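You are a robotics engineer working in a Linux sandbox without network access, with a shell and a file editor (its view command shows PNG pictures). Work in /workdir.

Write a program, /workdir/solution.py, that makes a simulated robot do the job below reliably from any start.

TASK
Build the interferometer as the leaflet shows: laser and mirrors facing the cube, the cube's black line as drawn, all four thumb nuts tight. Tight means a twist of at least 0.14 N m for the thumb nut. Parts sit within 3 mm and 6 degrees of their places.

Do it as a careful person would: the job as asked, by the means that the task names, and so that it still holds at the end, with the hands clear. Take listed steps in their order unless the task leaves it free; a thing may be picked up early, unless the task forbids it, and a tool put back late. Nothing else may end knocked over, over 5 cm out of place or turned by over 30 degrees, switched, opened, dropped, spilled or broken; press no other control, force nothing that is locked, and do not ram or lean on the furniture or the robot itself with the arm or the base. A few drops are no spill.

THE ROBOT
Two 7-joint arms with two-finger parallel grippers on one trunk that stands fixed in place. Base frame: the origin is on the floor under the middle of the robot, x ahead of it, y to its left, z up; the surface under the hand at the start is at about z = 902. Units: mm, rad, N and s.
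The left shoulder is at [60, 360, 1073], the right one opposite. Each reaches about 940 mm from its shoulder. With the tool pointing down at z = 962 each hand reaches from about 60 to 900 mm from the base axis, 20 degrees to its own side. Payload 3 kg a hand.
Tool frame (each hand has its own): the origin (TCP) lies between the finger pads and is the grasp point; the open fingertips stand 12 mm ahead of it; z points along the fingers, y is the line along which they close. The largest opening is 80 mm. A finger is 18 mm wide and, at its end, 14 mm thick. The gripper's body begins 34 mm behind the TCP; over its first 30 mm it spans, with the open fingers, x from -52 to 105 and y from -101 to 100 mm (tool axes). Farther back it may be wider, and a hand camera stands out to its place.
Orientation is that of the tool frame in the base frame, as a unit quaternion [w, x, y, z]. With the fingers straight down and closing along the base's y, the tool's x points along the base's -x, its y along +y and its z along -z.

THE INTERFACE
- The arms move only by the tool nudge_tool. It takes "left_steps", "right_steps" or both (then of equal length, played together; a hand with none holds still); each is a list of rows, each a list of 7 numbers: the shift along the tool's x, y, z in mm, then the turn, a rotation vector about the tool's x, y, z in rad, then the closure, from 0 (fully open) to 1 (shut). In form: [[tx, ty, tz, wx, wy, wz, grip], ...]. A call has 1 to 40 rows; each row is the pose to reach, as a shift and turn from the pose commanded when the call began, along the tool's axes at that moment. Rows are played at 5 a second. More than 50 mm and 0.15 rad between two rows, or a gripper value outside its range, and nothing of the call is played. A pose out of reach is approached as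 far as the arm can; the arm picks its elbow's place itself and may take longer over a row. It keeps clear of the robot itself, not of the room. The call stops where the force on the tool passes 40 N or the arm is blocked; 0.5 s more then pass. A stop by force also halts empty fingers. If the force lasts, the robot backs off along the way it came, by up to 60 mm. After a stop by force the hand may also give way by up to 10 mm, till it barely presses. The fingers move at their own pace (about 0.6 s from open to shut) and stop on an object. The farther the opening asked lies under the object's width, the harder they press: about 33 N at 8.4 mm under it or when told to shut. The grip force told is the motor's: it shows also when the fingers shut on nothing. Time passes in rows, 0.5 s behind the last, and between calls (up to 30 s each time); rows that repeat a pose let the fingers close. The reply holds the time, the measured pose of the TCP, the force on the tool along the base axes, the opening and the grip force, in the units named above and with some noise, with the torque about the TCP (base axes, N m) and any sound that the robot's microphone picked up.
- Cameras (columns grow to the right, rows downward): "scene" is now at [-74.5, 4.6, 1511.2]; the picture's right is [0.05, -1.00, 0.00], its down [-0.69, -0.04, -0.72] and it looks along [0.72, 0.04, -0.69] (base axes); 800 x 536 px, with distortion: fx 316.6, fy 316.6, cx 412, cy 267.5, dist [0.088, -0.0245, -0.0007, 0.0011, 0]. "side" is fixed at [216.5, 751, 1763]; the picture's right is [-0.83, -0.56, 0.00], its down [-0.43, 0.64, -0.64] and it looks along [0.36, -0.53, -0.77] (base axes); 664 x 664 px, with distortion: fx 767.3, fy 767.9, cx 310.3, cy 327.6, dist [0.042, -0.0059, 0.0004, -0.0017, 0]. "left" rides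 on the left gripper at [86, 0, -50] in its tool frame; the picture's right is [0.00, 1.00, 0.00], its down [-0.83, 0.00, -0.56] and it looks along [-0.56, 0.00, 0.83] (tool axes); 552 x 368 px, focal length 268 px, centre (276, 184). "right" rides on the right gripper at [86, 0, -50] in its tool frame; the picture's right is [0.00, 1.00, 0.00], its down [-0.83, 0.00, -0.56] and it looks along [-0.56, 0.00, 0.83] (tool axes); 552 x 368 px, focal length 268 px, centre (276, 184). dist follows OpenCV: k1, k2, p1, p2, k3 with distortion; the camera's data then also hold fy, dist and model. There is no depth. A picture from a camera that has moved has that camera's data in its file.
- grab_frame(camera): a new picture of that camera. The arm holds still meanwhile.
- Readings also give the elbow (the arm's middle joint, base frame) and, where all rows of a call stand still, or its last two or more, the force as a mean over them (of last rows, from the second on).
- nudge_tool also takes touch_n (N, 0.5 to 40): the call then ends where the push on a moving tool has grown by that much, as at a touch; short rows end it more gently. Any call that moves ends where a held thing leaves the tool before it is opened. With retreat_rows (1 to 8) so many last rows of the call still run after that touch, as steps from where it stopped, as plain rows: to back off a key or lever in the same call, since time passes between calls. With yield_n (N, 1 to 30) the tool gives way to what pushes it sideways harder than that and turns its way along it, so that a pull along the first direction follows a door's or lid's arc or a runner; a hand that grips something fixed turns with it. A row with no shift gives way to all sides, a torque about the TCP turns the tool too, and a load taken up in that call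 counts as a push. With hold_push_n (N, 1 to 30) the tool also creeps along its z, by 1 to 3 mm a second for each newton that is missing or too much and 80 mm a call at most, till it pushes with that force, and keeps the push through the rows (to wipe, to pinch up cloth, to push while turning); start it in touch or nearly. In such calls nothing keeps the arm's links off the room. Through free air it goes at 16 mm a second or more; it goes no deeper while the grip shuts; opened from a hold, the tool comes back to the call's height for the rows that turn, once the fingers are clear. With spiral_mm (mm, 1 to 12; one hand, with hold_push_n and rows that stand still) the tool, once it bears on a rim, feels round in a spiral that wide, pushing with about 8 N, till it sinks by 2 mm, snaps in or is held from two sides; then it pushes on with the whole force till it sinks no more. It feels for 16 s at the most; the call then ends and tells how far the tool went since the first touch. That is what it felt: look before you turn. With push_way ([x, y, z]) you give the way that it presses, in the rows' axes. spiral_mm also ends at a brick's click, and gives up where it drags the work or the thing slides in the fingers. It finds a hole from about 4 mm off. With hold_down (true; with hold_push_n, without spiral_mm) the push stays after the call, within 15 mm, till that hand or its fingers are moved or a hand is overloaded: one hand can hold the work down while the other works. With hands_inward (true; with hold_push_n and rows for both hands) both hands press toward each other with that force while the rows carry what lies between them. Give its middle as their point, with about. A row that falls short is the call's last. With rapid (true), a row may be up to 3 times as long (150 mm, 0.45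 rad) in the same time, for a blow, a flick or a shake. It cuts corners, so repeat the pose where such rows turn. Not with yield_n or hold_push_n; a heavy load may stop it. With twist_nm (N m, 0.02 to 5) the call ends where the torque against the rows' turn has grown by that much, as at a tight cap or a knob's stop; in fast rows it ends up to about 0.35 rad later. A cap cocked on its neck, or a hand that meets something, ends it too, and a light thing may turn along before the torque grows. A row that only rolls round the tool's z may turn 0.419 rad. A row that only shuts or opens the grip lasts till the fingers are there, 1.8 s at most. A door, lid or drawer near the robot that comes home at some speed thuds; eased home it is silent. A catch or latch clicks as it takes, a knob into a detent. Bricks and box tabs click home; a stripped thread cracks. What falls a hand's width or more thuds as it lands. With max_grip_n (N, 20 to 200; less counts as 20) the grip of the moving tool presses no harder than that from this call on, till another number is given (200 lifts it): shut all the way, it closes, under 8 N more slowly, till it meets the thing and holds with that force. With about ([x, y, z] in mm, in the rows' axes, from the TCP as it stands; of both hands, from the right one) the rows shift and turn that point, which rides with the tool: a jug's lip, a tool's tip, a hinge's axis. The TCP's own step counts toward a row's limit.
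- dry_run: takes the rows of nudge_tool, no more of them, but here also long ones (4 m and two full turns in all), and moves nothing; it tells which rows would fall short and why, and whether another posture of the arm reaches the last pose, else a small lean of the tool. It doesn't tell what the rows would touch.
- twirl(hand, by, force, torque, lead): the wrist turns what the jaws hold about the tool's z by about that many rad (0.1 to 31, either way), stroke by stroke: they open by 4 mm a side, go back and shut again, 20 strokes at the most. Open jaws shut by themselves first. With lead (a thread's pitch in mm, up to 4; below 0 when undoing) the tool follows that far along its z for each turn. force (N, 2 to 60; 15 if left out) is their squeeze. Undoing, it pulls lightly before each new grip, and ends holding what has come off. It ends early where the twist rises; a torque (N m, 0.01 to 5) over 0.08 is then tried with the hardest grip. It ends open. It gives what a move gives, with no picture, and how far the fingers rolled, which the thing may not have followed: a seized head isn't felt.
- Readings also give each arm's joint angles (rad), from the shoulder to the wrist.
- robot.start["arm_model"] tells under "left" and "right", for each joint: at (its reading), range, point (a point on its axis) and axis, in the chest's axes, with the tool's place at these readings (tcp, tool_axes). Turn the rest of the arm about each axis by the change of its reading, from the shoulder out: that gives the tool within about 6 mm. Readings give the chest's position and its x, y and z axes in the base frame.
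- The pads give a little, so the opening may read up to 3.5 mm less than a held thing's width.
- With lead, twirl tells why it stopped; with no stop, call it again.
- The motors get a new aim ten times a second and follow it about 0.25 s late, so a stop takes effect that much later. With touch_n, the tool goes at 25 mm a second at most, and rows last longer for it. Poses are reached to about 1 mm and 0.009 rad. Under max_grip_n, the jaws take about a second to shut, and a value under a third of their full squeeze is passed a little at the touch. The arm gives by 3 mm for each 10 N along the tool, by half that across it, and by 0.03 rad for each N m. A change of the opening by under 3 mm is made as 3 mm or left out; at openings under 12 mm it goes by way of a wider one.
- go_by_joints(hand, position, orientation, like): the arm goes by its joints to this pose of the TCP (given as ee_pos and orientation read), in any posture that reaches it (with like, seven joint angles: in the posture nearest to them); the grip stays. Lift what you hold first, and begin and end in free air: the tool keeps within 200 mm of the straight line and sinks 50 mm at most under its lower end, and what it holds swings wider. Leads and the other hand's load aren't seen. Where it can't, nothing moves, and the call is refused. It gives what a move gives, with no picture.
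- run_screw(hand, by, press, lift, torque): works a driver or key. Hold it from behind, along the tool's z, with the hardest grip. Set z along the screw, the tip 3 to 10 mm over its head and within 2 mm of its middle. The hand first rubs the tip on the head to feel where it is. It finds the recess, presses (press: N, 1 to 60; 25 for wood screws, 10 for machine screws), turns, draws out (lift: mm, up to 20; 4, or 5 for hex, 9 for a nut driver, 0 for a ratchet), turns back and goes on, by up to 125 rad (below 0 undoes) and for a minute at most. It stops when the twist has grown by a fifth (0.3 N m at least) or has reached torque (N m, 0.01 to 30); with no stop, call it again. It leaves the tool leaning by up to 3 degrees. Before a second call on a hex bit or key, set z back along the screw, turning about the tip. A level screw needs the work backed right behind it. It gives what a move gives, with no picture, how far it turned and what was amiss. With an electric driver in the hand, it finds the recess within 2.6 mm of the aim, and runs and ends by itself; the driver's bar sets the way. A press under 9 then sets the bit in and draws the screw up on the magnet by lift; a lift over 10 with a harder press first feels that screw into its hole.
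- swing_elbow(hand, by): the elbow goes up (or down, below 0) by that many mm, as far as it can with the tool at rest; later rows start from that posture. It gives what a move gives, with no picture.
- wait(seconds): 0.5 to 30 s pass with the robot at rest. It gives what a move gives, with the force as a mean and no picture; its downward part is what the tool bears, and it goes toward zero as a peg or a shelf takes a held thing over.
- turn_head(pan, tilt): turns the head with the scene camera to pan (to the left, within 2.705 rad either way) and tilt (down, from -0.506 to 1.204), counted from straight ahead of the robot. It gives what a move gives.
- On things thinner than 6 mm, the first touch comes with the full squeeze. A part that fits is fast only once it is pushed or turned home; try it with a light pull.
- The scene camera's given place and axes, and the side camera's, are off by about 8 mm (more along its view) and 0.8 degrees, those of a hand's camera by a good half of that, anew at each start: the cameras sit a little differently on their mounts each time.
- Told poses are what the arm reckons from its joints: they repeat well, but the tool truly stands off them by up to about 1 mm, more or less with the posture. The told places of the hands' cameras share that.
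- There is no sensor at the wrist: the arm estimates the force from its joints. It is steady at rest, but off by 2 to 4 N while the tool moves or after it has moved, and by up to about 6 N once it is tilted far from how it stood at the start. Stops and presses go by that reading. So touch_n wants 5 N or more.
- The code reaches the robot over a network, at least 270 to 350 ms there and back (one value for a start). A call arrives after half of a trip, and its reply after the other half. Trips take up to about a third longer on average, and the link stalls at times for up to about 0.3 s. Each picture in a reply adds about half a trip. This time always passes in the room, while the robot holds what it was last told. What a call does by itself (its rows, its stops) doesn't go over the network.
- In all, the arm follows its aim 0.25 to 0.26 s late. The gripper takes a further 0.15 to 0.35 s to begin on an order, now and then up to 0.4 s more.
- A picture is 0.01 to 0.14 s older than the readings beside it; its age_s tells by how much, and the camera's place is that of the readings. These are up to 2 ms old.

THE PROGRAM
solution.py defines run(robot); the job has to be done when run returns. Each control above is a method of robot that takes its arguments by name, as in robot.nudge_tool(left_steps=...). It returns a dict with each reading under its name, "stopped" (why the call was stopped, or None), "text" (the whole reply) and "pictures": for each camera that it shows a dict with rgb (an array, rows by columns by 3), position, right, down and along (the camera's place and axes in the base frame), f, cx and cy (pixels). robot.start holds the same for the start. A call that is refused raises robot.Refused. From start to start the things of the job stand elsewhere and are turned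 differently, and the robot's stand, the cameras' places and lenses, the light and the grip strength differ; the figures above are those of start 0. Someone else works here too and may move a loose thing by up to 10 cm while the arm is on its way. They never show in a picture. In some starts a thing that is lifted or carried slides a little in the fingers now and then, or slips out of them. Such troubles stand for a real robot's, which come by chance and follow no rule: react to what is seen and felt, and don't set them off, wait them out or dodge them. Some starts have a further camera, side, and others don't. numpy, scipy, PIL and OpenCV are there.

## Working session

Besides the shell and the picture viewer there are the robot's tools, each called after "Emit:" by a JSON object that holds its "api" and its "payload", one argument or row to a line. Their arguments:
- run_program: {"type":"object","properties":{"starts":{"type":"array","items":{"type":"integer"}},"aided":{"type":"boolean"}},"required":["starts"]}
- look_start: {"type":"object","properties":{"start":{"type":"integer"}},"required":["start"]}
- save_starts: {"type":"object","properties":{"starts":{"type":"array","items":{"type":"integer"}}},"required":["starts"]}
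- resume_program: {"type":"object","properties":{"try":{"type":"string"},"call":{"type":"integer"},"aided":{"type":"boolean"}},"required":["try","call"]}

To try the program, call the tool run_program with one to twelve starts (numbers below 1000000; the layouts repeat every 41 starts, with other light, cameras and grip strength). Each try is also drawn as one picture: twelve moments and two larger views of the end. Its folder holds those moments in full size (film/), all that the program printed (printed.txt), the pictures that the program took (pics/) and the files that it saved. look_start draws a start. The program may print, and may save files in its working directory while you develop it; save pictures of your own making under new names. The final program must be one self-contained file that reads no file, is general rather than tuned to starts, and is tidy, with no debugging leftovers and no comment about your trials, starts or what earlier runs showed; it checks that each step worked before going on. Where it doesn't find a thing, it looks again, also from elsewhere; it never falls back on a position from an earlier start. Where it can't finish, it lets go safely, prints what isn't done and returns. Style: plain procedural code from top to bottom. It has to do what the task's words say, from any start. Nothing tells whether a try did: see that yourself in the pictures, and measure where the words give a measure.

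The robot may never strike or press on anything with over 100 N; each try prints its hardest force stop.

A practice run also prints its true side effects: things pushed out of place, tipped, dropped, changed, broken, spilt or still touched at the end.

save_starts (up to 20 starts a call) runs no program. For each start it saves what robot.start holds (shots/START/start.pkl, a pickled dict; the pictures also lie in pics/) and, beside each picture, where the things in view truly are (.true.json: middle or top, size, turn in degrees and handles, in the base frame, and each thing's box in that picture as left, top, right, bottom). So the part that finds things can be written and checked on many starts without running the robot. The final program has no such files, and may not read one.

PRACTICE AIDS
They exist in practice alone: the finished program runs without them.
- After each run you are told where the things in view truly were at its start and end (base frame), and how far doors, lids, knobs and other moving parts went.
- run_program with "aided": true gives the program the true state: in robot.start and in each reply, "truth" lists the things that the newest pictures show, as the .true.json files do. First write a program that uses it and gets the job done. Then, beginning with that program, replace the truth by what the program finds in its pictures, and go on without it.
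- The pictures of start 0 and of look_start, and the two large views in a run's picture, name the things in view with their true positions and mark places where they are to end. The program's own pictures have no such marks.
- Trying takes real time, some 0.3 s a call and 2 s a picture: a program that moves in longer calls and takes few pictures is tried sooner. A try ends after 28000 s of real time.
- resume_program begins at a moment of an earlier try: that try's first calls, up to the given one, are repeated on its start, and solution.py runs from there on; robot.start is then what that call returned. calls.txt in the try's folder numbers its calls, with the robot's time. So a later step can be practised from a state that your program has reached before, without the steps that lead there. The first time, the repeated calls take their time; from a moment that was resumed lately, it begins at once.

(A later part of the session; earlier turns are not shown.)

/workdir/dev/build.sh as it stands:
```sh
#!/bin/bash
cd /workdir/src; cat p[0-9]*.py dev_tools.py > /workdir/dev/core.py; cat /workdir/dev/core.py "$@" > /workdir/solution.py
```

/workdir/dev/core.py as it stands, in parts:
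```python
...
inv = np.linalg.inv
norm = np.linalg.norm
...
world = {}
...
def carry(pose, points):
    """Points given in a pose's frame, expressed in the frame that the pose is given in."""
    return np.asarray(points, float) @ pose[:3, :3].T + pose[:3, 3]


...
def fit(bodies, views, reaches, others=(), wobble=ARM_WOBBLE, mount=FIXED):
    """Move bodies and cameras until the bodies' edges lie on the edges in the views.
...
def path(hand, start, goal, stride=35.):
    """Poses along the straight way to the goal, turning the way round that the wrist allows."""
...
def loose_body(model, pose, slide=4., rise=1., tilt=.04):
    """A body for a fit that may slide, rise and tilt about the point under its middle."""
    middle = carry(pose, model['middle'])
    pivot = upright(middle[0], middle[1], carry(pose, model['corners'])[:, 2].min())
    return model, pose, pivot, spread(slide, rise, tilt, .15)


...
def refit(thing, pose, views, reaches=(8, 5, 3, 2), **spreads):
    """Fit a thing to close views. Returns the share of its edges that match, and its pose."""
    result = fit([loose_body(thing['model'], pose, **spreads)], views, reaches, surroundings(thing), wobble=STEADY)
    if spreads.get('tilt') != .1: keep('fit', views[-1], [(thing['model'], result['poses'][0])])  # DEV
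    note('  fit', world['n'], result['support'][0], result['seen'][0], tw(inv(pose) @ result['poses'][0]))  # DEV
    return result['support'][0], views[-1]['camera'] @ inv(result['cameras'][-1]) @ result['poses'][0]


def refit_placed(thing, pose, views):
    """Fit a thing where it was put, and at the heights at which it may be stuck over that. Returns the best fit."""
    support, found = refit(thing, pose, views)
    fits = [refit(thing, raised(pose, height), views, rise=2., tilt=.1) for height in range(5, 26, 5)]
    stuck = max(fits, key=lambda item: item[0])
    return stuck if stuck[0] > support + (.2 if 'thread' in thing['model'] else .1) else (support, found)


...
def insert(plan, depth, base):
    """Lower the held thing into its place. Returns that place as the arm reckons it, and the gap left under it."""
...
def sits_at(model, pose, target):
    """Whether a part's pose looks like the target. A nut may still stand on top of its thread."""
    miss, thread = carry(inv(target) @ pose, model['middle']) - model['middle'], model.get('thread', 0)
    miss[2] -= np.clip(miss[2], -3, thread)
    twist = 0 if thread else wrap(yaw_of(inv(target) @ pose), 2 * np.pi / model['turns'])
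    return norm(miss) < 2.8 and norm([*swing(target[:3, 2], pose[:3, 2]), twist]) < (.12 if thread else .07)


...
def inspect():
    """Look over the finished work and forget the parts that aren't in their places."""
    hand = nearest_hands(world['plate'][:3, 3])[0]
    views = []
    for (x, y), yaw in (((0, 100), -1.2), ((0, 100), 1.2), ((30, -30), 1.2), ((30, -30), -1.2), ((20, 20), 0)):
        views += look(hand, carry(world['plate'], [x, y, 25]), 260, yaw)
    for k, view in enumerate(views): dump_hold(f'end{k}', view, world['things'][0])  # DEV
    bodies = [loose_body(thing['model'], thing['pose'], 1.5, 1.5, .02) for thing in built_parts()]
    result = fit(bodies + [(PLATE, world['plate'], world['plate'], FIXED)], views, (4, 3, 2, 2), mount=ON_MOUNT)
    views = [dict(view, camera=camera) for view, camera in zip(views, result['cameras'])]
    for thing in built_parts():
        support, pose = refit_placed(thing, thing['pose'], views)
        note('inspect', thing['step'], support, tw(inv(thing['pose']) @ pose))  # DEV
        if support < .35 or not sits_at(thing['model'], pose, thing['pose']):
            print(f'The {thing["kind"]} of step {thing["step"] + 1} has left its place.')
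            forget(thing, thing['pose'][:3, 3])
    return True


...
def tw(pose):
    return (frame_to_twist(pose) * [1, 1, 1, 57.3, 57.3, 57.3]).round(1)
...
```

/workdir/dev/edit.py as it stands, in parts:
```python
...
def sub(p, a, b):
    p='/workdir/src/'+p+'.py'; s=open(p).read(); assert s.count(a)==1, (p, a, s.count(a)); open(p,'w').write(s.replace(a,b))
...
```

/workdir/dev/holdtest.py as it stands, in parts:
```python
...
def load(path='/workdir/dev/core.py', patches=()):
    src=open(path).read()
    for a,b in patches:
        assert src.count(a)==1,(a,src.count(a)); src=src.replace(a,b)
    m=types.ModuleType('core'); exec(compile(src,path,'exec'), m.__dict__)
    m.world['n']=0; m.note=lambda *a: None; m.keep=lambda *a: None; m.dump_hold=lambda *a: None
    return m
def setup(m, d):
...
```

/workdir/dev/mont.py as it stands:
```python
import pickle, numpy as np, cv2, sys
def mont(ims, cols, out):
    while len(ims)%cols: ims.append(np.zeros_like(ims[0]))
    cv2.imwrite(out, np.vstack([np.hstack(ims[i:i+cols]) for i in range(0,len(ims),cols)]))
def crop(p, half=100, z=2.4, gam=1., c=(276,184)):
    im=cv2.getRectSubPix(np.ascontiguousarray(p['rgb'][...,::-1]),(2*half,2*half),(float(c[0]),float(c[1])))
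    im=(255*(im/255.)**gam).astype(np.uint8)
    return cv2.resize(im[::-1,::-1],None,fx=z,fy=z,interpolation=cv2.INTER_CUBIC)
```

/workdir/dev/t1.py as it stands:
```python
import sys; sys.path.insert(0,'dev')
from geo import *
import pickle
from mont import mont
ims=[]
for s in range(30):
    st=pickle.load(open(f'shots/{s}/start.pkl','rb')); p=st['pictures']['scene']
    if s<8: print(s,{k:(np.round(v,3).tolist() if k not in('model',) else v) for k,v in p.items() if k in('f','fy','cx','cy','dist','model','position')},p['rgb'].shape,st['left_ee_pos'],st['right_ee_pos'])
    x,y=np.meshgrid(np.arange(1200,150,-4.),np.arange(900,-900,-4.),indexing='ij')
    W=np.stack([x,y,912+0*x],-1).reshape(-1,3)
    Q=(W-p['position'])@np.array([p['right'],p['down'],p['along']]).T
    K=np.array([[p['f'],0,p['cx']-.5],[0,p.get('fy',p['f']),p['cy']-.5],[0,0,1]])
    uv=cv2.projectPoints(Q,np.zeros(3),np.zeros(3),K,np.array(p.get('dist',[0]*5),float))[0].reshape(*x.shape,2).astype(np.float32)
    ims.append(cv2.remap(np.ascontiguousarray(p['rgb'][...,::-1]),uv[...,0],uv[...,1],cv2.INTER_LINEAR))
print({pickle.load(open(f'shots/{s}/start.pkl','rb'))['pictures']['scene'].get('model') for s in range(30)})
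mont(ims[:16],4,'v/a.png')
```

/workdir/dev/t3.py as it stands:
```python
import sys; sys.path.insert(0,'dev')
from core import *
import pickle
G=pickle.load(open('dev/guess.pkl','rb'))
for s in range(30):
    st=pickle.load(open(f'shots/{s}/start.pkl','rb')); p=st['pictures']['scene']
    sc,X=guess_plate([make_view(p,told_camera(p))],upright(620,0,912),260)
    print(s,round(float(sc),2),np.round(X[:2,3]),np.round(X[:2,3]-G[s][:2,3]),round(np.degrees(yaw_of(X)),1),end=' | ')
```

```bash
cd /workdir; cat src/p7.py; cat src/dev_tools.py
```

```text
# Finding the plate and the parts

def fit_plate(hand, views, guesses, rise):
    """Fit the plate's place and the hand camera's seat together, starting from each of the guessed plate poses.

    The best fit is kept if it is good. Returns the share of plate edges that it matches.
    """
    results = [fit([(PLATE, pose, pose, spread(20, rise, .004, .05))], views, (16, 12, 8, 5, 3, 2, 2),
                   wobble=ARM_WOBBLE / 2, mount=spread(7, 7, .008, .008)) for pose in guesses]
    best = max(results, key=lambda result: result['support'][0])
    note('plate', hand, best['support'][0], tw(best['poses'][0]), np.array(sorted(r['support'][0] for r in results)))  # DEV
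    if best['support'][0] > .7:
        world['plate'] = best['poses'][0]
        world['mount'][hand] = world['mount'][hand] @ best['mount']
        for view in views:
            view['camera'] = view['tool'] @ world['mount'][hand]
    return best['support'][0]


def fit_leaflet(views):
    """Find the leaflet's place. Returns the share of its edges that match."""
    shifts = grid(np.arange(-24, 49, 3.), np.arange(-72, 73, 3.), [0]).reshape(-1, 3)
    poses = [world['plate'] @ BEHIND_PLATE @ upright(0, 0, 0, yaw) for yaw in np.arange(-.12, .121, .015)]
    scores = np.array([edge_scores(LEAFLET, pose @ LEAFLET_LEAN, shifts, views) for pose in poses])
    i, j = np.unravel_index(scores.argmax(), scores.shape)
    pose = upright(*shifts[j]) @ poses[i]
    result = fit([(LEAFLET, pose @ LEAFLET_LEAN, pose, spread(4, .5, .001, .02))], views, (4, 3, 2))
    world['leaflet'] = result['poses'][0] @ inv(LEAFLET_LEAN)
    return result['support'][0]


def log_colour(rgb):
    logs = np.log(rgb.astype(np.float32) + 4)
    channels = [np.log(rgb.mean(-1) + 4), logs[..., 0] - logs[..., 1], logs[..., 1] - logs[..., 2]]
    return np.stack(channels, -1).astype(np.float32)


def table_brightness(view):
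    """How bright the black table is in a picture, judged from whatever ground it shows."""
    if 'table' not in view:
        local = grid(np.arange(*WORK_AREA[:2], 9.), np.arange(*WORK_AREA[2:], 9.), [0]).reshape(-1, 3)
        local[:, 2] = ground_level(local[:, 0], local[:, 1])
        local = local[unhidden(view, carry(world['plate'], local))]
        pixel = project(view, carry(inv(view['camera']) @ world['plate'], local))
        grey = log_colour(sample(view['rgb'], pixel[None]))[0, :, 0] if len(local) else np.log([60.])
        view['table'] = np.median(grey - 1.2 * (local[:, 2] > TABLE_LEVEL)) if len(local) else grey[0]
    return view['table']


def has_colour(name, colours):
    """How well log colours (brightness counted from the table's) fit a named colour, from 0 to 1."""
    low, high = np.array(COLOURS[name]).T
    return np.clip(.5 + np.minimum(colours - low, high - colours) / [.3, .06, .08], 0, 1).min(-1)


def colour_share(model, pose, views, others=()):
    """The share of the model's body that has its colour in the views."""
    points = grid(*np.linspace(model['corners'].min(0) + 1.5, model['corners'].max(0) - 1.5, 7).T).reshape(-1, 3)
    points = carry(pose, points[inside(model, points, -1.) & (points[:, 2] > model.get('coloured_above', 0))])
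    shares = [[0.]]
    for view in views:
        pixel = project(view, carry(inv(view['camera']), points[unhidden(view, points, others)]))
        if len(pixel):
            colours = log_colour(sample(view['rgb'], pixel[None]))[0] - [table_brightness(view), 0, 0]
            shares.append(has_colour(model['colour'], colours))
    return np.concatenate(shares).mean()


def find_blobs(views, others=()):
    """Places where the ground looks covered by something unknown, the clearest first: (strength, place, colours)."""
    step = 3.
    local = grid(np.arange(*WORK_AREA[:2], step), np.arange(*WORK_AREA[2:], step), [0])[:, :, 0]
    local[..., 2] = level = ground_level(local[..., 0], local[..., 1])
    points = carry(world['plate'], local)
    patch = np.ones((3, 3), np.uint8)
    plain = cv2.dilate(level, patch, iterations=2) == cv2.erode(level, patch, iterations=2)
    by_leaflet = carry(inv(world['leaflet']), points)
    plain &= ~within(np.add(LEAFLET_AREA, [-9, 25, -6, 6]), by_leaflet[..., 0], by_leaflet[..., 1])
    heat, weights, looks = np.zeros(level.shape), np.zeros(level.shape), []
    for view in views:
        shown = unhidden(view, points.reshape(-1, 3), others).reshape(level.shape)
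        shown = cv2.erode(shown.astype(np.uint8), patch, iterations=2) > 0
        top = sample(cv2.GaussianBlur(view['rgb'], (0, 0), 1), project(view, carry(inv(view['camera']), points)))
        colours = log_colour(np.where(level[..., None] == MAT_LEVEL, top, cv2.medianBlur(top, 5)))
        unlike = np.zeros(level.shape)
        for ground in (TABLE_LEVEL, MAT_LEVEL, 0):
            region = shown & plain & (level == ground)
            if region.sum() < 100:
                continue
            usual = np.median(colours[region], 0)
            for tolerance in (.45, .25):
                trust = (region * np.exp(-(((colours - usual) / [tolerance, .06, .08]) ** 2).sum(2))).astype(np.float32)
                smooth = cv2.blur(np.dstack([colours * trust[..., None], trust]), (35, 35))
                usual = (smooth[..., :3] + .01 * usual) / (smooth[..., 3:] + .01)
            unlike[region] = norm((colours - usual) / [.3 if ground == MAT_LEVEL else .45, .12, .16], axis=2)[region]
        sight = view['camera'][:3, 3] - points
        weight = shown * plain * np.exp(-(norm(sight, axis=2) / 400) ** 2) * (sight[..., 2] > .4 * norm(sight, axis=2))
        heat += weight * np.minimum(unlike, 1.5) ** 2
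        weights += weight
        looks.append((weight, colours - [table_brightness(view), 0, 0]))
    heat = (weights > 0) * cv2.GaussianBlur(heat, (0, 0), 2) / (cv2.GaussianBlur(weights, (0, 0), 2) + .1)
    blobs = []
    for i, j in np.argwhere((heat == cv2.dilate(heat, np.ones((11, 11)))) & (heat > .3)):
        shares = {name: sum(weight[i, j] * has_colour(name, colours[i, j]) for weight, colours in looks) / weights[i, j]
                  for name in COLOURS}
        blobs.append((heat[i, j], points[i, j], shares))
    return sorted(blobs, key=lambda blob: -blob[0])


def edge_maps(view):
    """For eight directions, how clearly the picture has an edge across that direction near each pixel."""
    if 'edge maps' not in view:
        smooth = cv2.GaussianBlur(view['image'], (0, 0), .8)
        dx, dy = cv2.Sobel(smooth, -1, 1, 0) / 8, cv2.Sobel(smooth, -1, 0, 1) / 8
        slopes = np.array([norm(dx * np.cos(a) + dy * np.sin(a), axis=2) for a in np.arange(8) * np.pi / 8], np.float32)
        clear = np.maximum(slopes - 1.5 * np.roll(slopes, 4, 0), 0)
        layers = [cv2.GaussianBlur(cv2.dilate(layer / (layer + 3), np.ones((3, 3))), (0, 0), 1) for layer in clear]
        view['edge maps'] = np.array([layer - .5 * cv2.blur(layer, (21, 21)) for layer in layers], np.float16)
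    return view['edge maps']


def edge_scores(model, pose, shifts, views, others=()):
    """How well the model's edges meet edges in the views at each of the shifts from a pose."""
    total, count = np.zeros(len(shifts)), 20
    for view in views:
        rows = visible_edges(model, pose, view, others)
        rows = rows[::len(rows) // 80 + 1]
        to_camera = inv(view['camera'])
        normal = edge_pixels(rows, to_camera @ pose, view)[1]
        layer = np.round(np.arctan2(normal[:, 1], normal[:, 0]) * 8 / np.pi).astype(int) % 8
        pixel = project(view, carry(to_camera @ pose, rows[:, :3]) + (shifts @ to_camera[:3, :3].T)[:, None])
        column, row = [np.clip(pixel[..., k] + .5, 0, view['rgb'].shape[1 - k] - 1).astype(int) for k in (0, 1)]
        total += edge_maps(view)[layer, row, column].sum(1, dtype=float)
        count += len(rows)
    return total / count


def rests(model):
    """The rotations in which a part can lie on flat ground, upright first."""
    if 'rests' not in model:
        hull, centre, downs = ConvexHull(model['corners']), centre_of_mass(model), [-UP]
        for *normal, offset in hull.equations:
            foot = centre - np.multiply(normal, np.dot(normal, centre) + offset)
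            alike = [turn([0, 0, k * 2 * np.pi / model['turns']]) @ normal for k in range(model['turns'])]
            stable = (hull.equations[:, :3] @ foot + hull.equations[:, 3]).max() < 1e-6
            if stable and np.inner(alike, downs).max() < .98:
                downs.append(np.array(normal))
        model['rests'] = [turn(swing(down, -UP)) for down in downs]
    return model['rests']


def resting(model, rotation, place):
    """The pose of a turned model that stands on the ground with its middle over a place."""
    pose = frame(rotation, place - rotation @ model['middle'])
    local = carry(inv(world['plate']) @ pose, model['corners'])
    ground = ground_level(*carry(inv(world['plate']), place)[:2])
    return raised(pose, ground - local[:, 2].min())


def loose_body(model, pose, slide=4., rise=1., tilt=.04):
    """A body for a fit that may slide, rise and tilt about the point under its middle."""
    middle = carry(pose, model['middle'])
    pivot = upright(middle[0], middle[1], carry(pose, model['corners'])[:, 2].min())
    return model, pose, pivot, spread(slide, rise, tilt, .15)


def nearest_views(views, place, count=4):
    corners = place + grid([-15, 15], [-15, 15], [15]).reshape(-1, 3)
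    shown = [view for view in views if unhidden(view, corners).sum() > 2]
    return sorted(shown, key=lambda view: norm(view['camera'][:3, 3] - place))[:count]


def about_middle(model, rotation):
    return frame(rotation, model['middle'] - rotation @ model['middle'])


def tumble(model, tries, views, others):
    """Let the best of the tried poses breed tipped and shifted ones, for a part that leans on something."""
    dice, shifts = np.random.default_rng(0), grid(*[np.arange(-7.5, 8, 2.5)] * 3).reshape(-1, 3)
    for width in (.3, .3, .2, .12, .07):
        tries = sorted(tries, key=lambda item: -item[0])
        parents = []
        for _, pose in tries:
            if len(parents) >= 100 * width:
                break
            if all(norm((pose - other)[:3] * [1, 1, 1, .03]) > width for other in parents):
                parents.append(pose)
        for pose in parents * 12:
            child = pose @ about_middle(model, turn(dice.normal(0, width, 3)))
            scores = edge_scores(model, child, shifts, views, others)
            tries.append((scores.max(), frame(EYE, shifts[scores.argmax()]) @ child))
    return tries


def search(model, place, views, rotations, others=(), leaning=False):
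    """The best pose of a model that rests near a place in one of the rotations. Returns its score and the pose."""
    span = 9 + .8 * model['radius']
    lifts = [0, 9, 18, 27, 36][:5 if is_taken(place + 5 * UP[None], span) else 2] if leaning else [0]
    shifts = grid(*[np.arange(-span, span + 1, 3. + leaning)] * 2, lifts).reshape(-1, 3)
    shifts = shifts[norm(shifts[:, :2], axis=1) < span]
    tries = []
    for rotation in rotations:
        period = 2 * np.pi / (model.get('turns', 1) if abs(rotation[2, 2]) > .99 else 1)
        for yaw in np.arange(0, period, min(4.5 / model['radius'], .27)):
            pose = resting(model, turn([0, 0, yaw]) @ rotation, place)
            scores = edge_scores(model, pose, shifts, views, others)
            offset = shifts[scores.argmax()]
            pose = frame(EYE, offset) @ pose if leaning else resting(model, pose[:3, :3], place + offset)
            tries.append((scores.max(), pose))
    if leaning:
        tries = tumble(model, tries, views, others)
    best = (0., None)
    for _, pose in sorted(tries, key=lambda item: -item[0])[:3 + len(rotations)]:
        if leaning:
            result = fit([loose_body(model, pose, 4., 4., .15)], views, (9, 7, 5, 3, 2, 2), others)
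        else:
            result = fit([loose_body(model, pose)], views, (4, 3, 2), others)
        pose, in_sight = result['poses'][0], min(2 * result['seen'][0] / len(model['edges']), 1)
        score = result['support'][0] * in_sight
        if 'colour' in model:
            score *= min(.4 + colour_share(model, pose, views, others), 1) * is_possible(model, pose)
        if score > best[0]:
            best = (score, pose)
    return best


def mark_evidence(model, pose, view, others):
    """How much a view speaks for (above 0) or against a part's marks and rims being where this pose has them."""
    rows = visible_edges(model, pose, view, others)
    rows = rows[rows[:, 12] == FLAT]
    if not len(rows):
        return 0.
    pixel, normal = edge_pixels(rows, inv(view['camera']) @ pose, view)
    offset, strength = match_edges(view, pixel, normal, rows[:, 12] == LINE, 2)
    return (strength ** 2 / (strength ** 2 + 36) * (abs(offset) < 1.2) - .35).sum()


def right_way_round(model, pose, views, others, trust=0.):
    """Of the poses that give a part the same outline, the one whose marks and rims the views bear out best."""
    options = []
    for rotation in Rotation.create_group('O').as_matrix() if model.get('marked') else [EYE]:
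        flip = about_middle(model, rotation)
        if norm(carry(flip, model['corners'])[:, None] - model['corners'], axis=2).min(1).max() < 1.5:
            evidence = sum(mark_evidence(model, pose @ flip, view, others) for view in views)
            options.append((evidence + .1 * (pose @ flip)[2, 2] + trust * np.allclose(rotation, EYE), pose @ flip))
    if len(options) > 1: note('  ways', trust, np.array(sorted(o[0] for o in options)).round()[-4:], [round(o[0]) for o in options if np.allclose(o[1], pose)], model['colour'])  # DEV
    return max(options, key=lambda option: option[0])[1]


def find_rack(blobs, views):
    """Look at the red and blue blobs for the rack with the cells that haven't been taken from it."""
    cells = [thing for thing in world['things'] if thing['in rack']]
    tops = [(cell['slot'] - 4.5, cell['slot'] + 4.5, -20, 20, 20, 58) for cell in cells]
    filled, options = make_model([RACK_BOX] + tops, spacing=3.), []
    for place in [place for _, place, shares in blobs if cells and shares['red'] + shares['blue'] > .1][:5]:
        near = nearest_views(views, place)
        score, pose = search(filled, place, near, [EYE], surroundings())
        for rack in (pose, pose @ upright(0, 0, 0, np.pi)) if score > .5 else ():
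            poses = [rack @ upright(cell['slot'], 0, RACK_FLOOR) for cell in cells]
            shares = [colour_share(cell['model'], at, near, [(RACK, rack)]) for cell, at in zip(cells, poses)]
            options.append((score + np.mean(shares), rack, poses, shares))
    score, rack, poses, shares = max(options, key=lambda option: option[0], default=(0, None, [], [0]))
    note('rack', score, np.array(shares))  # DEV
    if max(shares) > .35:
        world['rack'] = rack
        for cell, at, share in zip(cells, poses, shares):
            cell.update({'pose': at} if share > .2 else {'in rack': False})


def placed(number):
    """The thing that has been put into the place of a step, if any."""
    return next((thing for thing in world['things'] if thing['step'] == number), None)


def missing(kind):
    return [thing for thing in world['things'] if thing['kind'] == kind and thing['pose'] is None]


def is_taken(points, margin):
    """Whether a known thing stands on a good part of the points."""
    return any(inside(model, carry(inv(pose), points), margin).mean() > .15 for model, pose in solids())


def is_possible(model, pose):
    """Whether a part at this pose is on the bench, and not in the ground, behind the leaflet or in another thing."""
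    points = carry(pose, filling(model)[::7])
    x, y, z = carry(inv(world['plate']), points).T
    on_bench = within(np.add(WORK_AREA, [-30, 30, -30, 30]), x, y).all() and -5 < (z - ground_level(x, y)).min() < 70
    behind = within((3, 999, *LEAFLET_AREA[2:]), *carry(inv(world['leaflet'] @ LEAFLET_LEAN), points).T[:2])
    return bool(on_bench and behind.mean() < .1 and not is_taken(points, 0.))


def accept(guess):
    """Give the guessed pose to a missing thing of its kind, if it can be there."""
    model, pose = MODELS[guess['kind']], guess['pose']
    if missing(guess['kind']) and is_possible(model, pose):
        pose = right_way_round(model, pose, guess['views'], surroundings())
        note('  found', guess['kind'], guess['score'], tw(inv(world['plate']) @ pose))  # DEV
        keep('found', guess['views'][0], [(model, pose)])  # DEV
        missing(guess['kind'])[0].update({'pose': pose, 'in rack': False})


def forget(thing, place):
    """Give up a thing's pose. With a cell in the rack, the rack and the other cells in it are given up too."""
    lost = [thing]
    if thing['in rack']:
        world['rack'], lost = None, [other for other in world['things'] if other['in rack']]
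    for other in lost:
        other.update(pose=None, held=None, step=None, sought=False)
        other['last place'] = np.r_[place[:2], world['plate'][2, 3]]


def review(views, place):
    """Forget the loose things near a place if views that ought to show them well show nothing of them."""
    for thing in world['things']:
        model, pose = thing['model'], thing['pose']
        if pose is not None and thing['step'] is None and norm(pose[:3, 3] - place) < 150:
            near = nearest_views(views, carry(pose, model['middle']) + 20 * UP)
            result = fit([loose_body(model, pose, 2.)], near, (3, 2), surroundings(thing))
            note('  review', model.get('colour'), result['support'][0], result['seen'][0])  # DEV
            if result['seen'][0] > 100 and result['support'][0] < .35:
                forget(thing, pose[:3, 3])


def search_seats(thing, views):
    """Look whether a lost thing has come to rest in its slot of the rack, or in or on a place that is meant for it."""
    model, guesses = thing['model'], []
    seats = [(world['plate'] @ place, depth, False) for number, (kind, place, depth, _) in enumerate(STEPS)
             if kind == thing['kind'] and placed(number) is None]
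    if thing['slot'] is not None and world['rack'] is not None:
        seats.append((world['rack'] @ upright(thing['slot'], 0, RACK_FLOOR), 16, True))
    for seat, depth, in_rack in seats:
        if views and norm((seat[:3, 3] - thing['last place'])[:2]) < 70 and not is_taken(carry(seat, [[0, 0, 40]]), 0.):
            base = (RACK, world['rack']) if in_rack else (PLATE, world['plate'])
            others = [other for other in solids() if other[0] is not base[0]]
            cameras = fit([(*base, base[1], FIXED)], views, (4, 3, 2), others, 2 * ARM_WOBBLE)['cameras']
            aligned = [dict(view, camera=camera) for view, camera in zip(views, cameras)]
            for height, tilt in itertools.product(np.arange(0, depth + 1, 4), (.02, .15)):
                body = loose_body(model, raised(seat, height), 2., 3., tilt)
                result = fit([body], aligned, (6, 4, 3, 2), surroundings(), STEADY)
                pose = result['poses'][0]
                score = result['support'][0] * min(.4 + colour_share(model, pose, aligned, surroundings()), 1)
                guesses.append((score - .3 * tilt, pose, aligned, in_rack))
    score, pose, aligned, in_rack = max(guesses, key=lambda guess: guess[0], default=(0, None, None, None))
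    if guesses: note('  at seat', score, in_rack, tw(inv(world['plate']) @ pose))  # DEV
    if score > .62:
        thing.update({'pose': right_way_round(model, pose, aligned, surroundings()), 'in rack': in_rack})


def examine(blobs, views, manner):
    """Find missing things that are standing, lying or leaning at the blobs. Returns the doubtful guesses."""
    if world['rack'] is None:
        find_rack(blobs, views)
    doubtful = []
    for blob in blobs:
        strength, place, shares = blob
        near, guesses = nearest_views(views, place), []
        coloured = max(shares[name] for name in ('red', 'blue', 'orange', 'brass', 'green')) > .5
        for kind, model in MODELS.items():
            likely = shares[model['colour']] > .15 or (model['colour'] in ('white', 'slate') and not coloured)
            if likely and missing(kind) and (manner == 'leaning' or not is_taken(place + 5 * UP[None], 3.)):
                rotations = [EYE] if manner == 'standing' else rests(model)
                score, pose = search(model, place, near, rotations, surroundings(), manner == 'leaning')
                if score:
                    score += min(.15 * (strength - 1.5), .05)
                    guesses.append(dict(score=score, kind=kind, pose=pose, views=near, blob=blob))
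        best = max(guesses, key=lambda guess: guess['score'], default=None)
        if best and best['score'] > (.68 if manner == 'lying' else .64):
            accept(best)
        else:
            doubtful += guesses
    return sorted(doubtful, key=lambda guess: -guess['score'])


def identify(views, place, reach):
    """Search the views round a place for lost things, which may lie any way up. Returns the doubtful guesses."""
    blobs = sorted(find_blobs(views, surroundings()), key=lambda blob: norm(blob[1] - place) / reach - blob[0])[:12]
    doubtful = examine(blobs, views, 'lying')
    promise = [max([guess['score'] for guess in doubtful if guess['blob'] is blob], default=0) + .1 * blob[0]
               for blob in blobs]
    blobs = [blobs[k] for k in np.argsort(promise)[:-4:-1] if blobs[k][0] > .8]
    return doubtful + examine(blobs + [(1.3, place, dict.fromkeys(COLOURS, 1.))], views, 'leaning')


np.set_printoptions(precision=2, suppress=True, linewidth=200)
def note(*a):
    with open('log.txt', 'a') as f:
        print(*[round(float(x), 2) if isinstance(x, (float, np.floating)) else x for x in a], file=f)
def tw(pose):
    return (frame_to_twist(pose) * [1, 1, 1, 57.3, 57.3, 57.3]).round(1)
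def keep(tag, view, items=()):
    im = cv2.resize((255 * (view['rgb'][..., ::-1] / 255.) ** .7).astype(np.uint8), None, fx=2, fy=2, interpolation=cv2.INTER_CUBIC)
    for m, X in items:
        rows = visible_edges(m, X, view, [(a, b) for a, b in items if b is not X])
        for q in (project(view, carry(inv(view['camera']) @ X, rows[:, :3])) + .5) * 2 - .5:
            im[int(round(q[1])), int(round(q[0]))] = (0, 255, 0)
    world['n'] = world.get('n', 0) + 1
    cv2.imwrite(f"k{world['n']:03d}_{tag}.jpg", im, [cv2.IMWRITE_JPEG_QUALITY, 93])
import pickle
def save_world(tag):
    w = {k: v for k, v in world.items() if k not in ('robot', 'things', 'reading', 'carrying', 'last')}
    w['things'] = [{k: v for k, v in t.items() if k != 'model'} for t in world['things']]
    pickle.dump(w, open(f"w{world.get('calls', 0):04d}_{tag}.pkl", 'wb'))
def load_world(robot, path):
    w = pickle.load(open(path, 'rb'))
    for t in w['things']: t['model'] = MODELS[t['kind']]
    world.update(w, robot=robot, reading=dict(robot.start), carrying=None)

STRESS, SEED = 0., 0
def stress(hand, rows):
    if world['carrying'] and world.get('drop in') is not None:
        if world['drop in'] < len(rows):
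            k, world['drop in'] = world['drop in'], None
            thing = world['carrying']['thing']; thing['drops'] = thing.get('drops', 0) + 1
            rows = rows[:k + 1]; rows.append(rows[-1][:6] + [max(0., 1 - (opening(hand) + 8) / 80)])
            note('  DROP', thing['kind'], k)
        else:
            world['drop in'] -= len(rows)
    return rows

VERIFY = False
def verify_nut(hand, start, stud, length, rises):
    def truth():
        t = command('grab_frame', camera=hand)['truth']
        t = t['things'] if isinstance(t, dict) else t
        t = min([t for t in t if 'nut' in str(t)], key=lambda t: norm(np.array(t['centre']) - stud))
        return t['yaw']
    out = [truth()]
    grip = world['reading'][hand + '_grasp_force']
    for k in range(8):
        stroke(hand, start, stud, length); out.append(truth())
    note('VERIFY', rises, length, np.degrees(np.arccos(-start[2, 2])), grip, out)

def dump_hold(tag, view, thing):
    w = {k: v for k, v in world.items() if k in ('plate', 'leaflet', 'rack', 'mount', 'arms')}
    w['things'] = [{k: v for k, v in t.items() if k != 'model'} for t in world['things']]
    d = dict(tag=tag, world=w, index=[t is thing for t in world['things']].index(True), rgb=view['rgb'], tool=view['tool'], hand=view['hand'],
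             opening=opening(view['hand']), truth=world['last'].get('truth'))
    pickle.dump(d, open(f"h{world.get('calls', 0):04d}_{tag}.pkl", 'wb'))
WIDE, NOSCREW = (), False
```

```bash
cd /tmp/w; cat t7.py; cat /workdir/dev/holdtest.py; cat t3.py | head -60; cat /workdir/dev/edit.py; ls /workdir/runs | tail -30
```

```text
import sys; sys.path.insert(0,'/workdir/dev')
from holdtest import *
import collections
np.set_printoptions(precision=2, suppress=True, linewidth=200)
m=load()
E=collections.defaultdict(list)
if sys.argv[1]=='left':
  for f in sorted(glob.glob('/workdir/runs/036_*/h*_left.pkl')):
    d=pickle.load(open(f,'rb')); thing,view=setup(m,d); P=thing['pose'].copy(); model=thing['model']
    row=[]
    for dz in (0,5,8,13):
        Q=m.raised(P,-dz)
        s,pose=m.refit_placed(thing,Q,[view])
        row.append((s>=.5 and m.sits_at(model,pose,m.raised(Q,-model.get('thread',0))),s))
    if not row[0][0]: print('false alarm', f)
    E[thing['kind']].append(row)
else:
  for run in sorted(glob.glob('/workdir/runs/036_*'))[:8]:
    views=[]
    for f in sorted(glob.glob(run+'/h*_end?.pkl')):
        d=pickle.load(open(f,'rb')); views.append(setup(m,d)[1])
    things=m.world['things']
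    bodies=[m.loose_body(t['model'],t['pose'],1.5,1.5,.02) for t in things]+[(m.PLATE,m.world['plate'],m.world['plate'],m.FIXED)]
    r=m.fit(bodies,views,(4,3,2,2),mount=m.ON_MOUNT)
    al=[dict(v,camera=c) for v,c in zip(views,r['cameras'])]
    for t in things:
        row=[]; P=t['pose']; model=t['model']
        for dz in (0,5,13):
            Q=m.raised(P,-dz)
            s,pose=m.refit_placed(t,Q,al)
            row.append((s>=.35 and m.sits_at(model,pose,Q),s))
            if dz==0 and np.linalg.norm(m.tw(m.inv(Q)@pose)[:2])>1.8: print(run, t['kind'], m.tw(m.inv(Q)@pose))
        if not row[0][0]: print('false alarm', run, t['kind'])
        E[t['kind']].append(row)
for k in sorted(E):
    a=np.array(E[k],float); print(k.ljust(15),len(a),'accepted',a[...,0].mean(0),'support',a[...,1].mean(0),'min0 %.2f'%a[:,0,1].min())
import sys, pickle, glob, types, importlib.util, numpy as np
def load(path='/workdir/dev/core.py', patches=()):
    src=open(path).read()
    for a,b in patches:
        assert src.count(a)==1,(a,src.count(a)); src=src.replace(a,b)
    m=types.ModuleType('core'); exec(compile(src,path,'exec'), m.__dict__)
    m.world['n']=0; m.note=lambda *a: None; m.keep=lambda *a: None; m.dump_hold=lambda *a: None
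    return m
def setup(m, d):
    import copy
    w=copy.deepcopy(d['world'])
    for t in w['things']: t['model']=m.MODELS[t['kind']]
    m.world.update(w); m.world['reading']={d['hand']+'_width': d['opening']}
    pic=dict(rgb=d['rgb'], f=268., cx=276., cy=184.)
    view=m.make_view(pic, d['tool']@w['mount'][d['hand']], [(m.finger_model(d['opening']), d['tool'])], hand=d['hand'], tool=d['tool'])
    m.snapshot=lambda hand: view
    return w['things'][d['index']], view
def truth(d, kind):
    t=d['truth']; t=t['things'] if isinstance(t,dict) else t; T=d['tool']
    c=[x for x in t if x['name']==kind]
    if not c: return None
    c=min(c, key=lambda x: np.linalg.norm(np.array(x['centre'])-T[:3,3]))
    return (np.linalg.inv(T)@np.r_[c['centre'],1])[:3], c
import sys; sys.path.insert(0,'/workdir/dev')
from holdtest import *
import collections
np.set_printoptions(precision=1, suppress=True, linewidth=200)
m=load()
E=collections.defaultdict(list)
for run in sorted(glob.glob('/workdir/runs/036_*')):
    for f in sorted(glob.glob(run+'/h*_take.pkl')+glob.glob(run+'/h*_check.pkl')):
        d=pickle.load(open(f,'rb')); thing,view=setup(m,d); H=thing['held'].copy()
        tr=truth(d,thing['kind'])
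        if d['tag']=='take' or tr is None: continue
        try: m.check_hold(d['hand'],thing)
        except RuntimeError as e: print(e)
        mid=thing['model']['middle']; e=m.carry(thing['held'],mid)-tr[0]; e0=m.carry(H,mid)-tr[0]
        tilt=np.degrees(np.arccos((d['tool']@thing['held'])[2,2]))
        key=(thing['kind'],round(d['opening']/2)*2); E[key].append(np.r_[e,tilt-tr[1]['tilt'],thing['support']])
        if np.linalg.norm(e)>2.2 or np.linalg.norm(e0)>2.2 or abs(tilt-tr[1]['tilt'])>2.5: print(f[14:], key, 'prior err',e0,'new err',e, 'tilt %.0f/%d'%(tilt,tr[1]['tilt']), round(thing['support'],2))
for k in sorted(E):
    a=np.array(E[k]); print(k,len(a),'mean',a.mean(0),'sd',a.std(0), 'min sup %.2f'%a[:,4].min())
import re
def sub(p, a, b):
    p='/workdir/src/'+p+'.py'; s=open(p).read(); assert s.count(a)==1, (p, a, s.count(a)); open(p,'w').write(s.replace(a,b))
def swap(p, name, new):
    p='/workdir/src/'+p+'.py'; s=open(p).read()
    i=s.index('\ndef %s('%name)+1; j=re.search(r'\n\n\n(?=\S)|\n*\Z', s[i:]).start()+i
    open(p,'w').write(s[:i]+new.strip('\n')+s[j:])
033_start48
033_start55
033_start56
033_start57
033_start58
034_start59
034_start60
034_start61
034_start62
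034_start63
034_start64
034_start65
034_start66
034_start67
034_start69
034_start70
034_start82
035_start64
036_start59
036_start64
036_start70
036_start83
036_start84
036_start85
036_start86
036_start87
036_start88
036_start89
036_start90
036_start91
```

```bash
cd /tmp/w; cat > e1.py <<'E'
import sys; sys.path.insert(0,'/workdir/dev')
from edit import *
sub('p8', """def refit_placed(thing, pose, views):""", """def refit_placed(thing, pose, views, **spreads):""")
sub('p8', """    support, found = refit(thing, pose, views)
    fits =""", """    support, found = refit(thing, pose, views, **spreads)
    fits =""")
sub('p8', "refit_placed(thing, thing['pose'], views)", "refit_placed(thing, thing['pose'], views, slide=1.5, tilt=.02)")
E
python3 e1.py; /workdir/dev/build.sh
cat > t8.py <<'E'
import sys; sys.path.insert(0,'/workdir/dev')
from holdtest import *
import collections
np.set_printoptions(precision=2, suppress=True, linewidth=200)
m=load()
E=collections.defaultdict(list)
sp=dict(slide=float(sys.argv[1]),tilt=float(sys.argv[2]))
for run in sorted(glob.glob('/workdir/runs/036_*')):
    views=[]
    for f in sorted(glob.glob(run+'/h*_end?.pkl')):
        d=pickle.load(open(f,'rb')); views.append(setup(m,d)[1])
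    things=m.world['things']
    bodies=[m.loose_body(t['model'],t['pose'],1.5,1.5,.02) for t in things]+[(m.PLATE,m.world['plate'],m.world['plate'],m.FIXED)]
    r=m.fit(bodies,views,(4,3,2,2),mount=m.ON_MOUNT)
    al=[dict(v,camera=c) for v,c in zip(views,r['cameras'])]
    for t in things:
        P=t['pose']; model=t['model']
        s,pose=m.refit(t,P,al,**sp)
        miss=m.carry(m.inv(P)@pose,model['middle'])-model['middle']
        E[t['kind']].append(np.r_[s,miss,np.linalg.norm(m.tw(m.inv(P)@pose)[3:5]), m.tw(m.inv(P)@pose)[5]])
        if not m.sits_at(model,pose,P): print('false',run,t['kind'],miss)
for k in sorted(E):
    a=np.array(E[k],float); print(k.ljust(15),len(a),'min sup %.2f'%a[:,0].min(),'max',abs(a[:,1:]).max(0))
E
(time python3 t8.py 4 .04 > o1.txt) 2>&1 | grep real & python3 t8.py 1.5 .02 > o2.txt; wait; cat o1.txt o2.txt
```

```text
real	0m40.225s
cell mount      24 min sup 0.65 max [1.43 0.62 2.55 1.41 1.7 ]
clamp bridge    12 min sup 0.71 max [2.13 1.2  1.48 3.31 0.7 ]
laser head      12 min sup 0.72 max [1.21 1.62 1.98 1.08 0.9 ]
laser riser     12 min sup 0.73 max [1.65 1.1  1.94 1.68 0.6 ]
lens cell       12 min sup 0.62 max [0.99 1.12 1.89 3.12 3.  ]
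lens holder     12 min sup 0.72 max [0.88 0.9  2.01 0.91 2.1 ]
mirror cell     24 min sup 0.67 max [1.47 1.53 2.32 1.52 1.7 ]
prism table     12 min sup 0.64 max [0.65 0.68 1.11 1.71 1.  ]
splitter cube   12 min sup 0.90 max [1.21 1.4  0.7  1.27 0.9 ]
thumb nut       48 min sup 0.65 max [ 1.55  0.75  1.8   3.11 12.4 ]
viewing screen  12 min sup 0.67 max [0.84 0.66 2.15 0.4  1.5 ]
cell mount      24 min sup 0.64 max [1.42 0.62 2.52 1.17 1.7 ]
clamp bridge    12 min sup 0.67 max [1.67 1.12 1.49 1.53 1.  ]
laser head      12 min sup 0.71 max [1.15 1.51 1.96 0.73 0.8 ]
laser riser     12 min sup 0.74 max [1.58 0.9  1.96 1.2  0.6 ]
lens cell       12 min sup 0.61 max [1.15 1.04 1.86 2.13 2.9 ]
lens holder     12 min sup 0.73 max [0.86 0.94 1.98 0.71 2.1 ]
mirror cell     24 min sup 0.65 max [1.42 1.41 2.31 1.24 1.7 ]
prism table     12 min sup 0.65 max [0.6  0.69 1.14 1.1  0.9 ]
splitter cube   12 min sup 0.90 max [1.13 1.3  0.68 0.78 0.9 ]
thumb nut       48 min sup 0.66 max [ 1.49  0.69  1.83  1.97 11.5 ]
viewing screen  12 min sup 0.68 max [0.88 0.65 2.16 0.32 1.5 ]
```

```bash
cd /tmp/w; cat t1.py | head -40; grep -h SLID /workdir/runs/03[3456]*/log.txt | head -80
```

```text
import sys; sys.path.insert(0,'/workdir/dev')
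from holdtest import *
np.set_printoptions(precision=1, suppress=True, linewidth=200)
DENSE=[("count = max(1, round((box[axis, 1] - box[axis, 0]) / spacing))","count = max(more.get('fewest',1), round((box[axis, 1] - box[axis, 0]) / spacing))"),("colour=colour, turns=turns, marked=True,","colour=colour, turns=turns, marked=True, fewest=18,")]
TOL=[("(abs(miss) < .8)).sum()","(abs(miss) < np.maximum(.8, 100 / place[:, 2]))).sum()")]
for name,p in (('old',[]),('dense',DENSE),('tol',TOL),('both',DENSE+TOL)):
    m=load(patches=p); print(name)
    for f in sorted(glob.glob('/workdir/runs/035_start64/h*.pkl')):
        d=pickle.load(open(f,'rb')); thing,view=setup(m,d)
        if d['tag']=='take':
            level = view['tool'] @ m.frame(m.turn([0, np.arctan2(view['tool'][2, 0], view['tool'][2, 2]), 0]))
            support,held=m.fit_held(thing, thing['held'], view, level, [.8, .4, .15, .007, .015, .007])
        else:
            thing.update(held=held,support=support)
            try: m.check_hold(d['hand'],thing)
            except RuntimeError as e: print(e)
            support,held=thing['support'],thing['held']
        print('  ',f[-15:], round(support,2), m.carry(held,[0,0,27])-truth(d,thing['kind'])[0], np.degrees(np.arctan2(held[0,2],-held[2,2])).round(1), np.degrees(np.arccos(-(d['tool'])[2,2])).round(), truth(d,thing['kind'])[1]['tilt'])
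  SLID 77 0.95 [ 4.1 -0.  -2.1 -0.1 -2.2  0.1]
  SLID 78 0.92 [-4.8  0.   2.8  0.1  5.   0. ]
  SLID 90 0.81 [-0.3 -0.1  0.2 -0.  -0.1 -0. ]
  SLID 64 0.97 [-0.8 -0.1  1.7  0.   1.   0.2]
  SLID 108 0.92 [-1.7  0.   0.3 -0.2  5.6  0.1]
  SLID 27 0.7 [-1.2  0.   0.6 -0.   0.1  0. ]
  SLID 88 0.77 [-2.   0.   0.6 -0.1  4.6 -0. ]
  SLID 27 0.77 [-2.  -0.   1.3  0.1  0.1  0. ]
  SLID 41 0.83 [-3.5  0.2 10.  -0.1 -8.6 -0.2]
  SLID 43 0.66 [ 2.2  0.1  1.4 -0.6 -3.7 -0.1]
  SLID 55 0.71 [ 3.9 -0.3 -0.2  0.1  7.2 -0.4]
  SLID 67 0.83 [-0.4 -0.1  0.5  0.2 -0.6 -0. ]
  SLID 66 0.89 [ 0.6 -0.   0.4 -0.  -4.3 -0.2]
  SLID 22 0.77 [-1.3  0.2 24.2 -0.   0.2 -0.2]
  SLID 95 0.86 [ 0.1 -0.  24.1 -0.  -1.2 -0.1]
  SLID 17 0.66 [ 0.5  0.2 -2.  -0.3  1.4  0.1]
  SLID 28 0.73 [-2.1 -0.   1.2 -0.  -0.4 -0. ]
  SLID 43 0.73 [ -0.3   0.2   9.5  -0.5 -11.1   0.3]
  SLID 44 0.65 [ 1.2 -0.2 -3.3  0.4  1.5 -0.3]
  SLID 47 0.59 [-1.7  0.  -0.5 -0.4  3.3  0. ]
  SLID 48 0.65 [ 4.  -0.1 -1.5  0.6 -4.2 -0.3]
  SLID 116 0.67 [-2.5  0.   3.3 -0.6  2.1 -0.1]
  SLID 35 0.67 [-3.   0.1  1.2 -0.1  6.1 -0. ]
  SLID 36 0.66 [ 1.6  0.  -1.   0.1 -0.6  0. ]
  SLID 56 0.85 [ 3.7  0.1 -0.7  0.2  5.6  0.1]
  SLID 58 0.87 [-1.5 -0.1 -2.5 -0.  -9.2  0.2]
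  SLID 48 0.84 [-5.4  0.3  3.7 -0.2  3.3  0.2]
  SLID 70 0.77 [-0.9 -0.1  0.8 -0.1 -1.4  0.1]
  SLID 81 0.8 [-1.4 -0.   2.2  0.3  1.3  0. ]
  SLID 96 0.77 [-3.4  0.1  1.1 -0.1  5.2 -0. ]
  SLID 22 0.83 [-3.3  0.1 25.5 -0.1  0.7  0.4]
  SLID 43 0.79 [-3.4  0.3 10.3 -0.5 -7.1  0.2]
  SLID 44 0.7 [ 3.1 -0.2 -2.8  0.4 -1.4 -0.3]
  SLID 47 0.68 [ 0.5 -0.1 -3.7  0.3  2.9 -0.2]
  SLID 58 0.78 [ -4.2   0.3  12.7  -0.4 -11.9   0.2]
  SLID 59 0.66 [ 2.8 -0.2 -0.9  0.4 -2.2 -0.2]
  SLID 37 0.75 [-0.6  0.   0.4 -0.   0.5  0. ]
  SLID 99 0.62 [-1.7  0.   1.1  0.   0.7 -0.2]
  SLID 17 0.67 [-0.4 -0.  -1.6 -0.   0.6 -0. ]
  SLID 37 0.75 [ 0.2  0.1  0.6  0.  -0.7 -0. ]
  SLID 57 0.76 [-0.8 -0.1  0.7 -0.1 -1.5  0.1]
  SLID 68 0.76 [-1.4  0.1  2.3  0.3  1.3  0. ]
  SLID 30 0.76 [-2.5 -0.   1.5  0.  -0.5  0. ]
  SLID 99 0.64 [-0.4  0.2  0.1 -0.4 -2.3 -0. ]
  SLID 91 0.59 [-1.2  0.3  0.5 -0.4 -2.9 -0.3]
  SLID 76 0.68 [-4.9  0.1  1.9 -0.2  5.9 -0.1]
  SLID 27 0.72 [-2.   0.   0.1  0.1  5.1 -0. ]
  SLID 33 0.66 [-0.   0.   0.  -0.   0.1 -0. ]
  SLID 66 0.77 [-0.1 -0.   0.  -0.  -1.3  0.2]
  SLID 100 0.71 [-2.3  0.1  0.2 -0.1  4.3 -0. ]
  SLID 27 0.66 [-1.6  0.3 -0.1 -0.1  4.2 -0.1]
  SLID 38 1.03 [-0.   0.1 -0.3  0.1  2.1 -0.1]
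  SLID 74 0.82 [-3.1  0.3  3.7  0.   2.9 -0. ]
```

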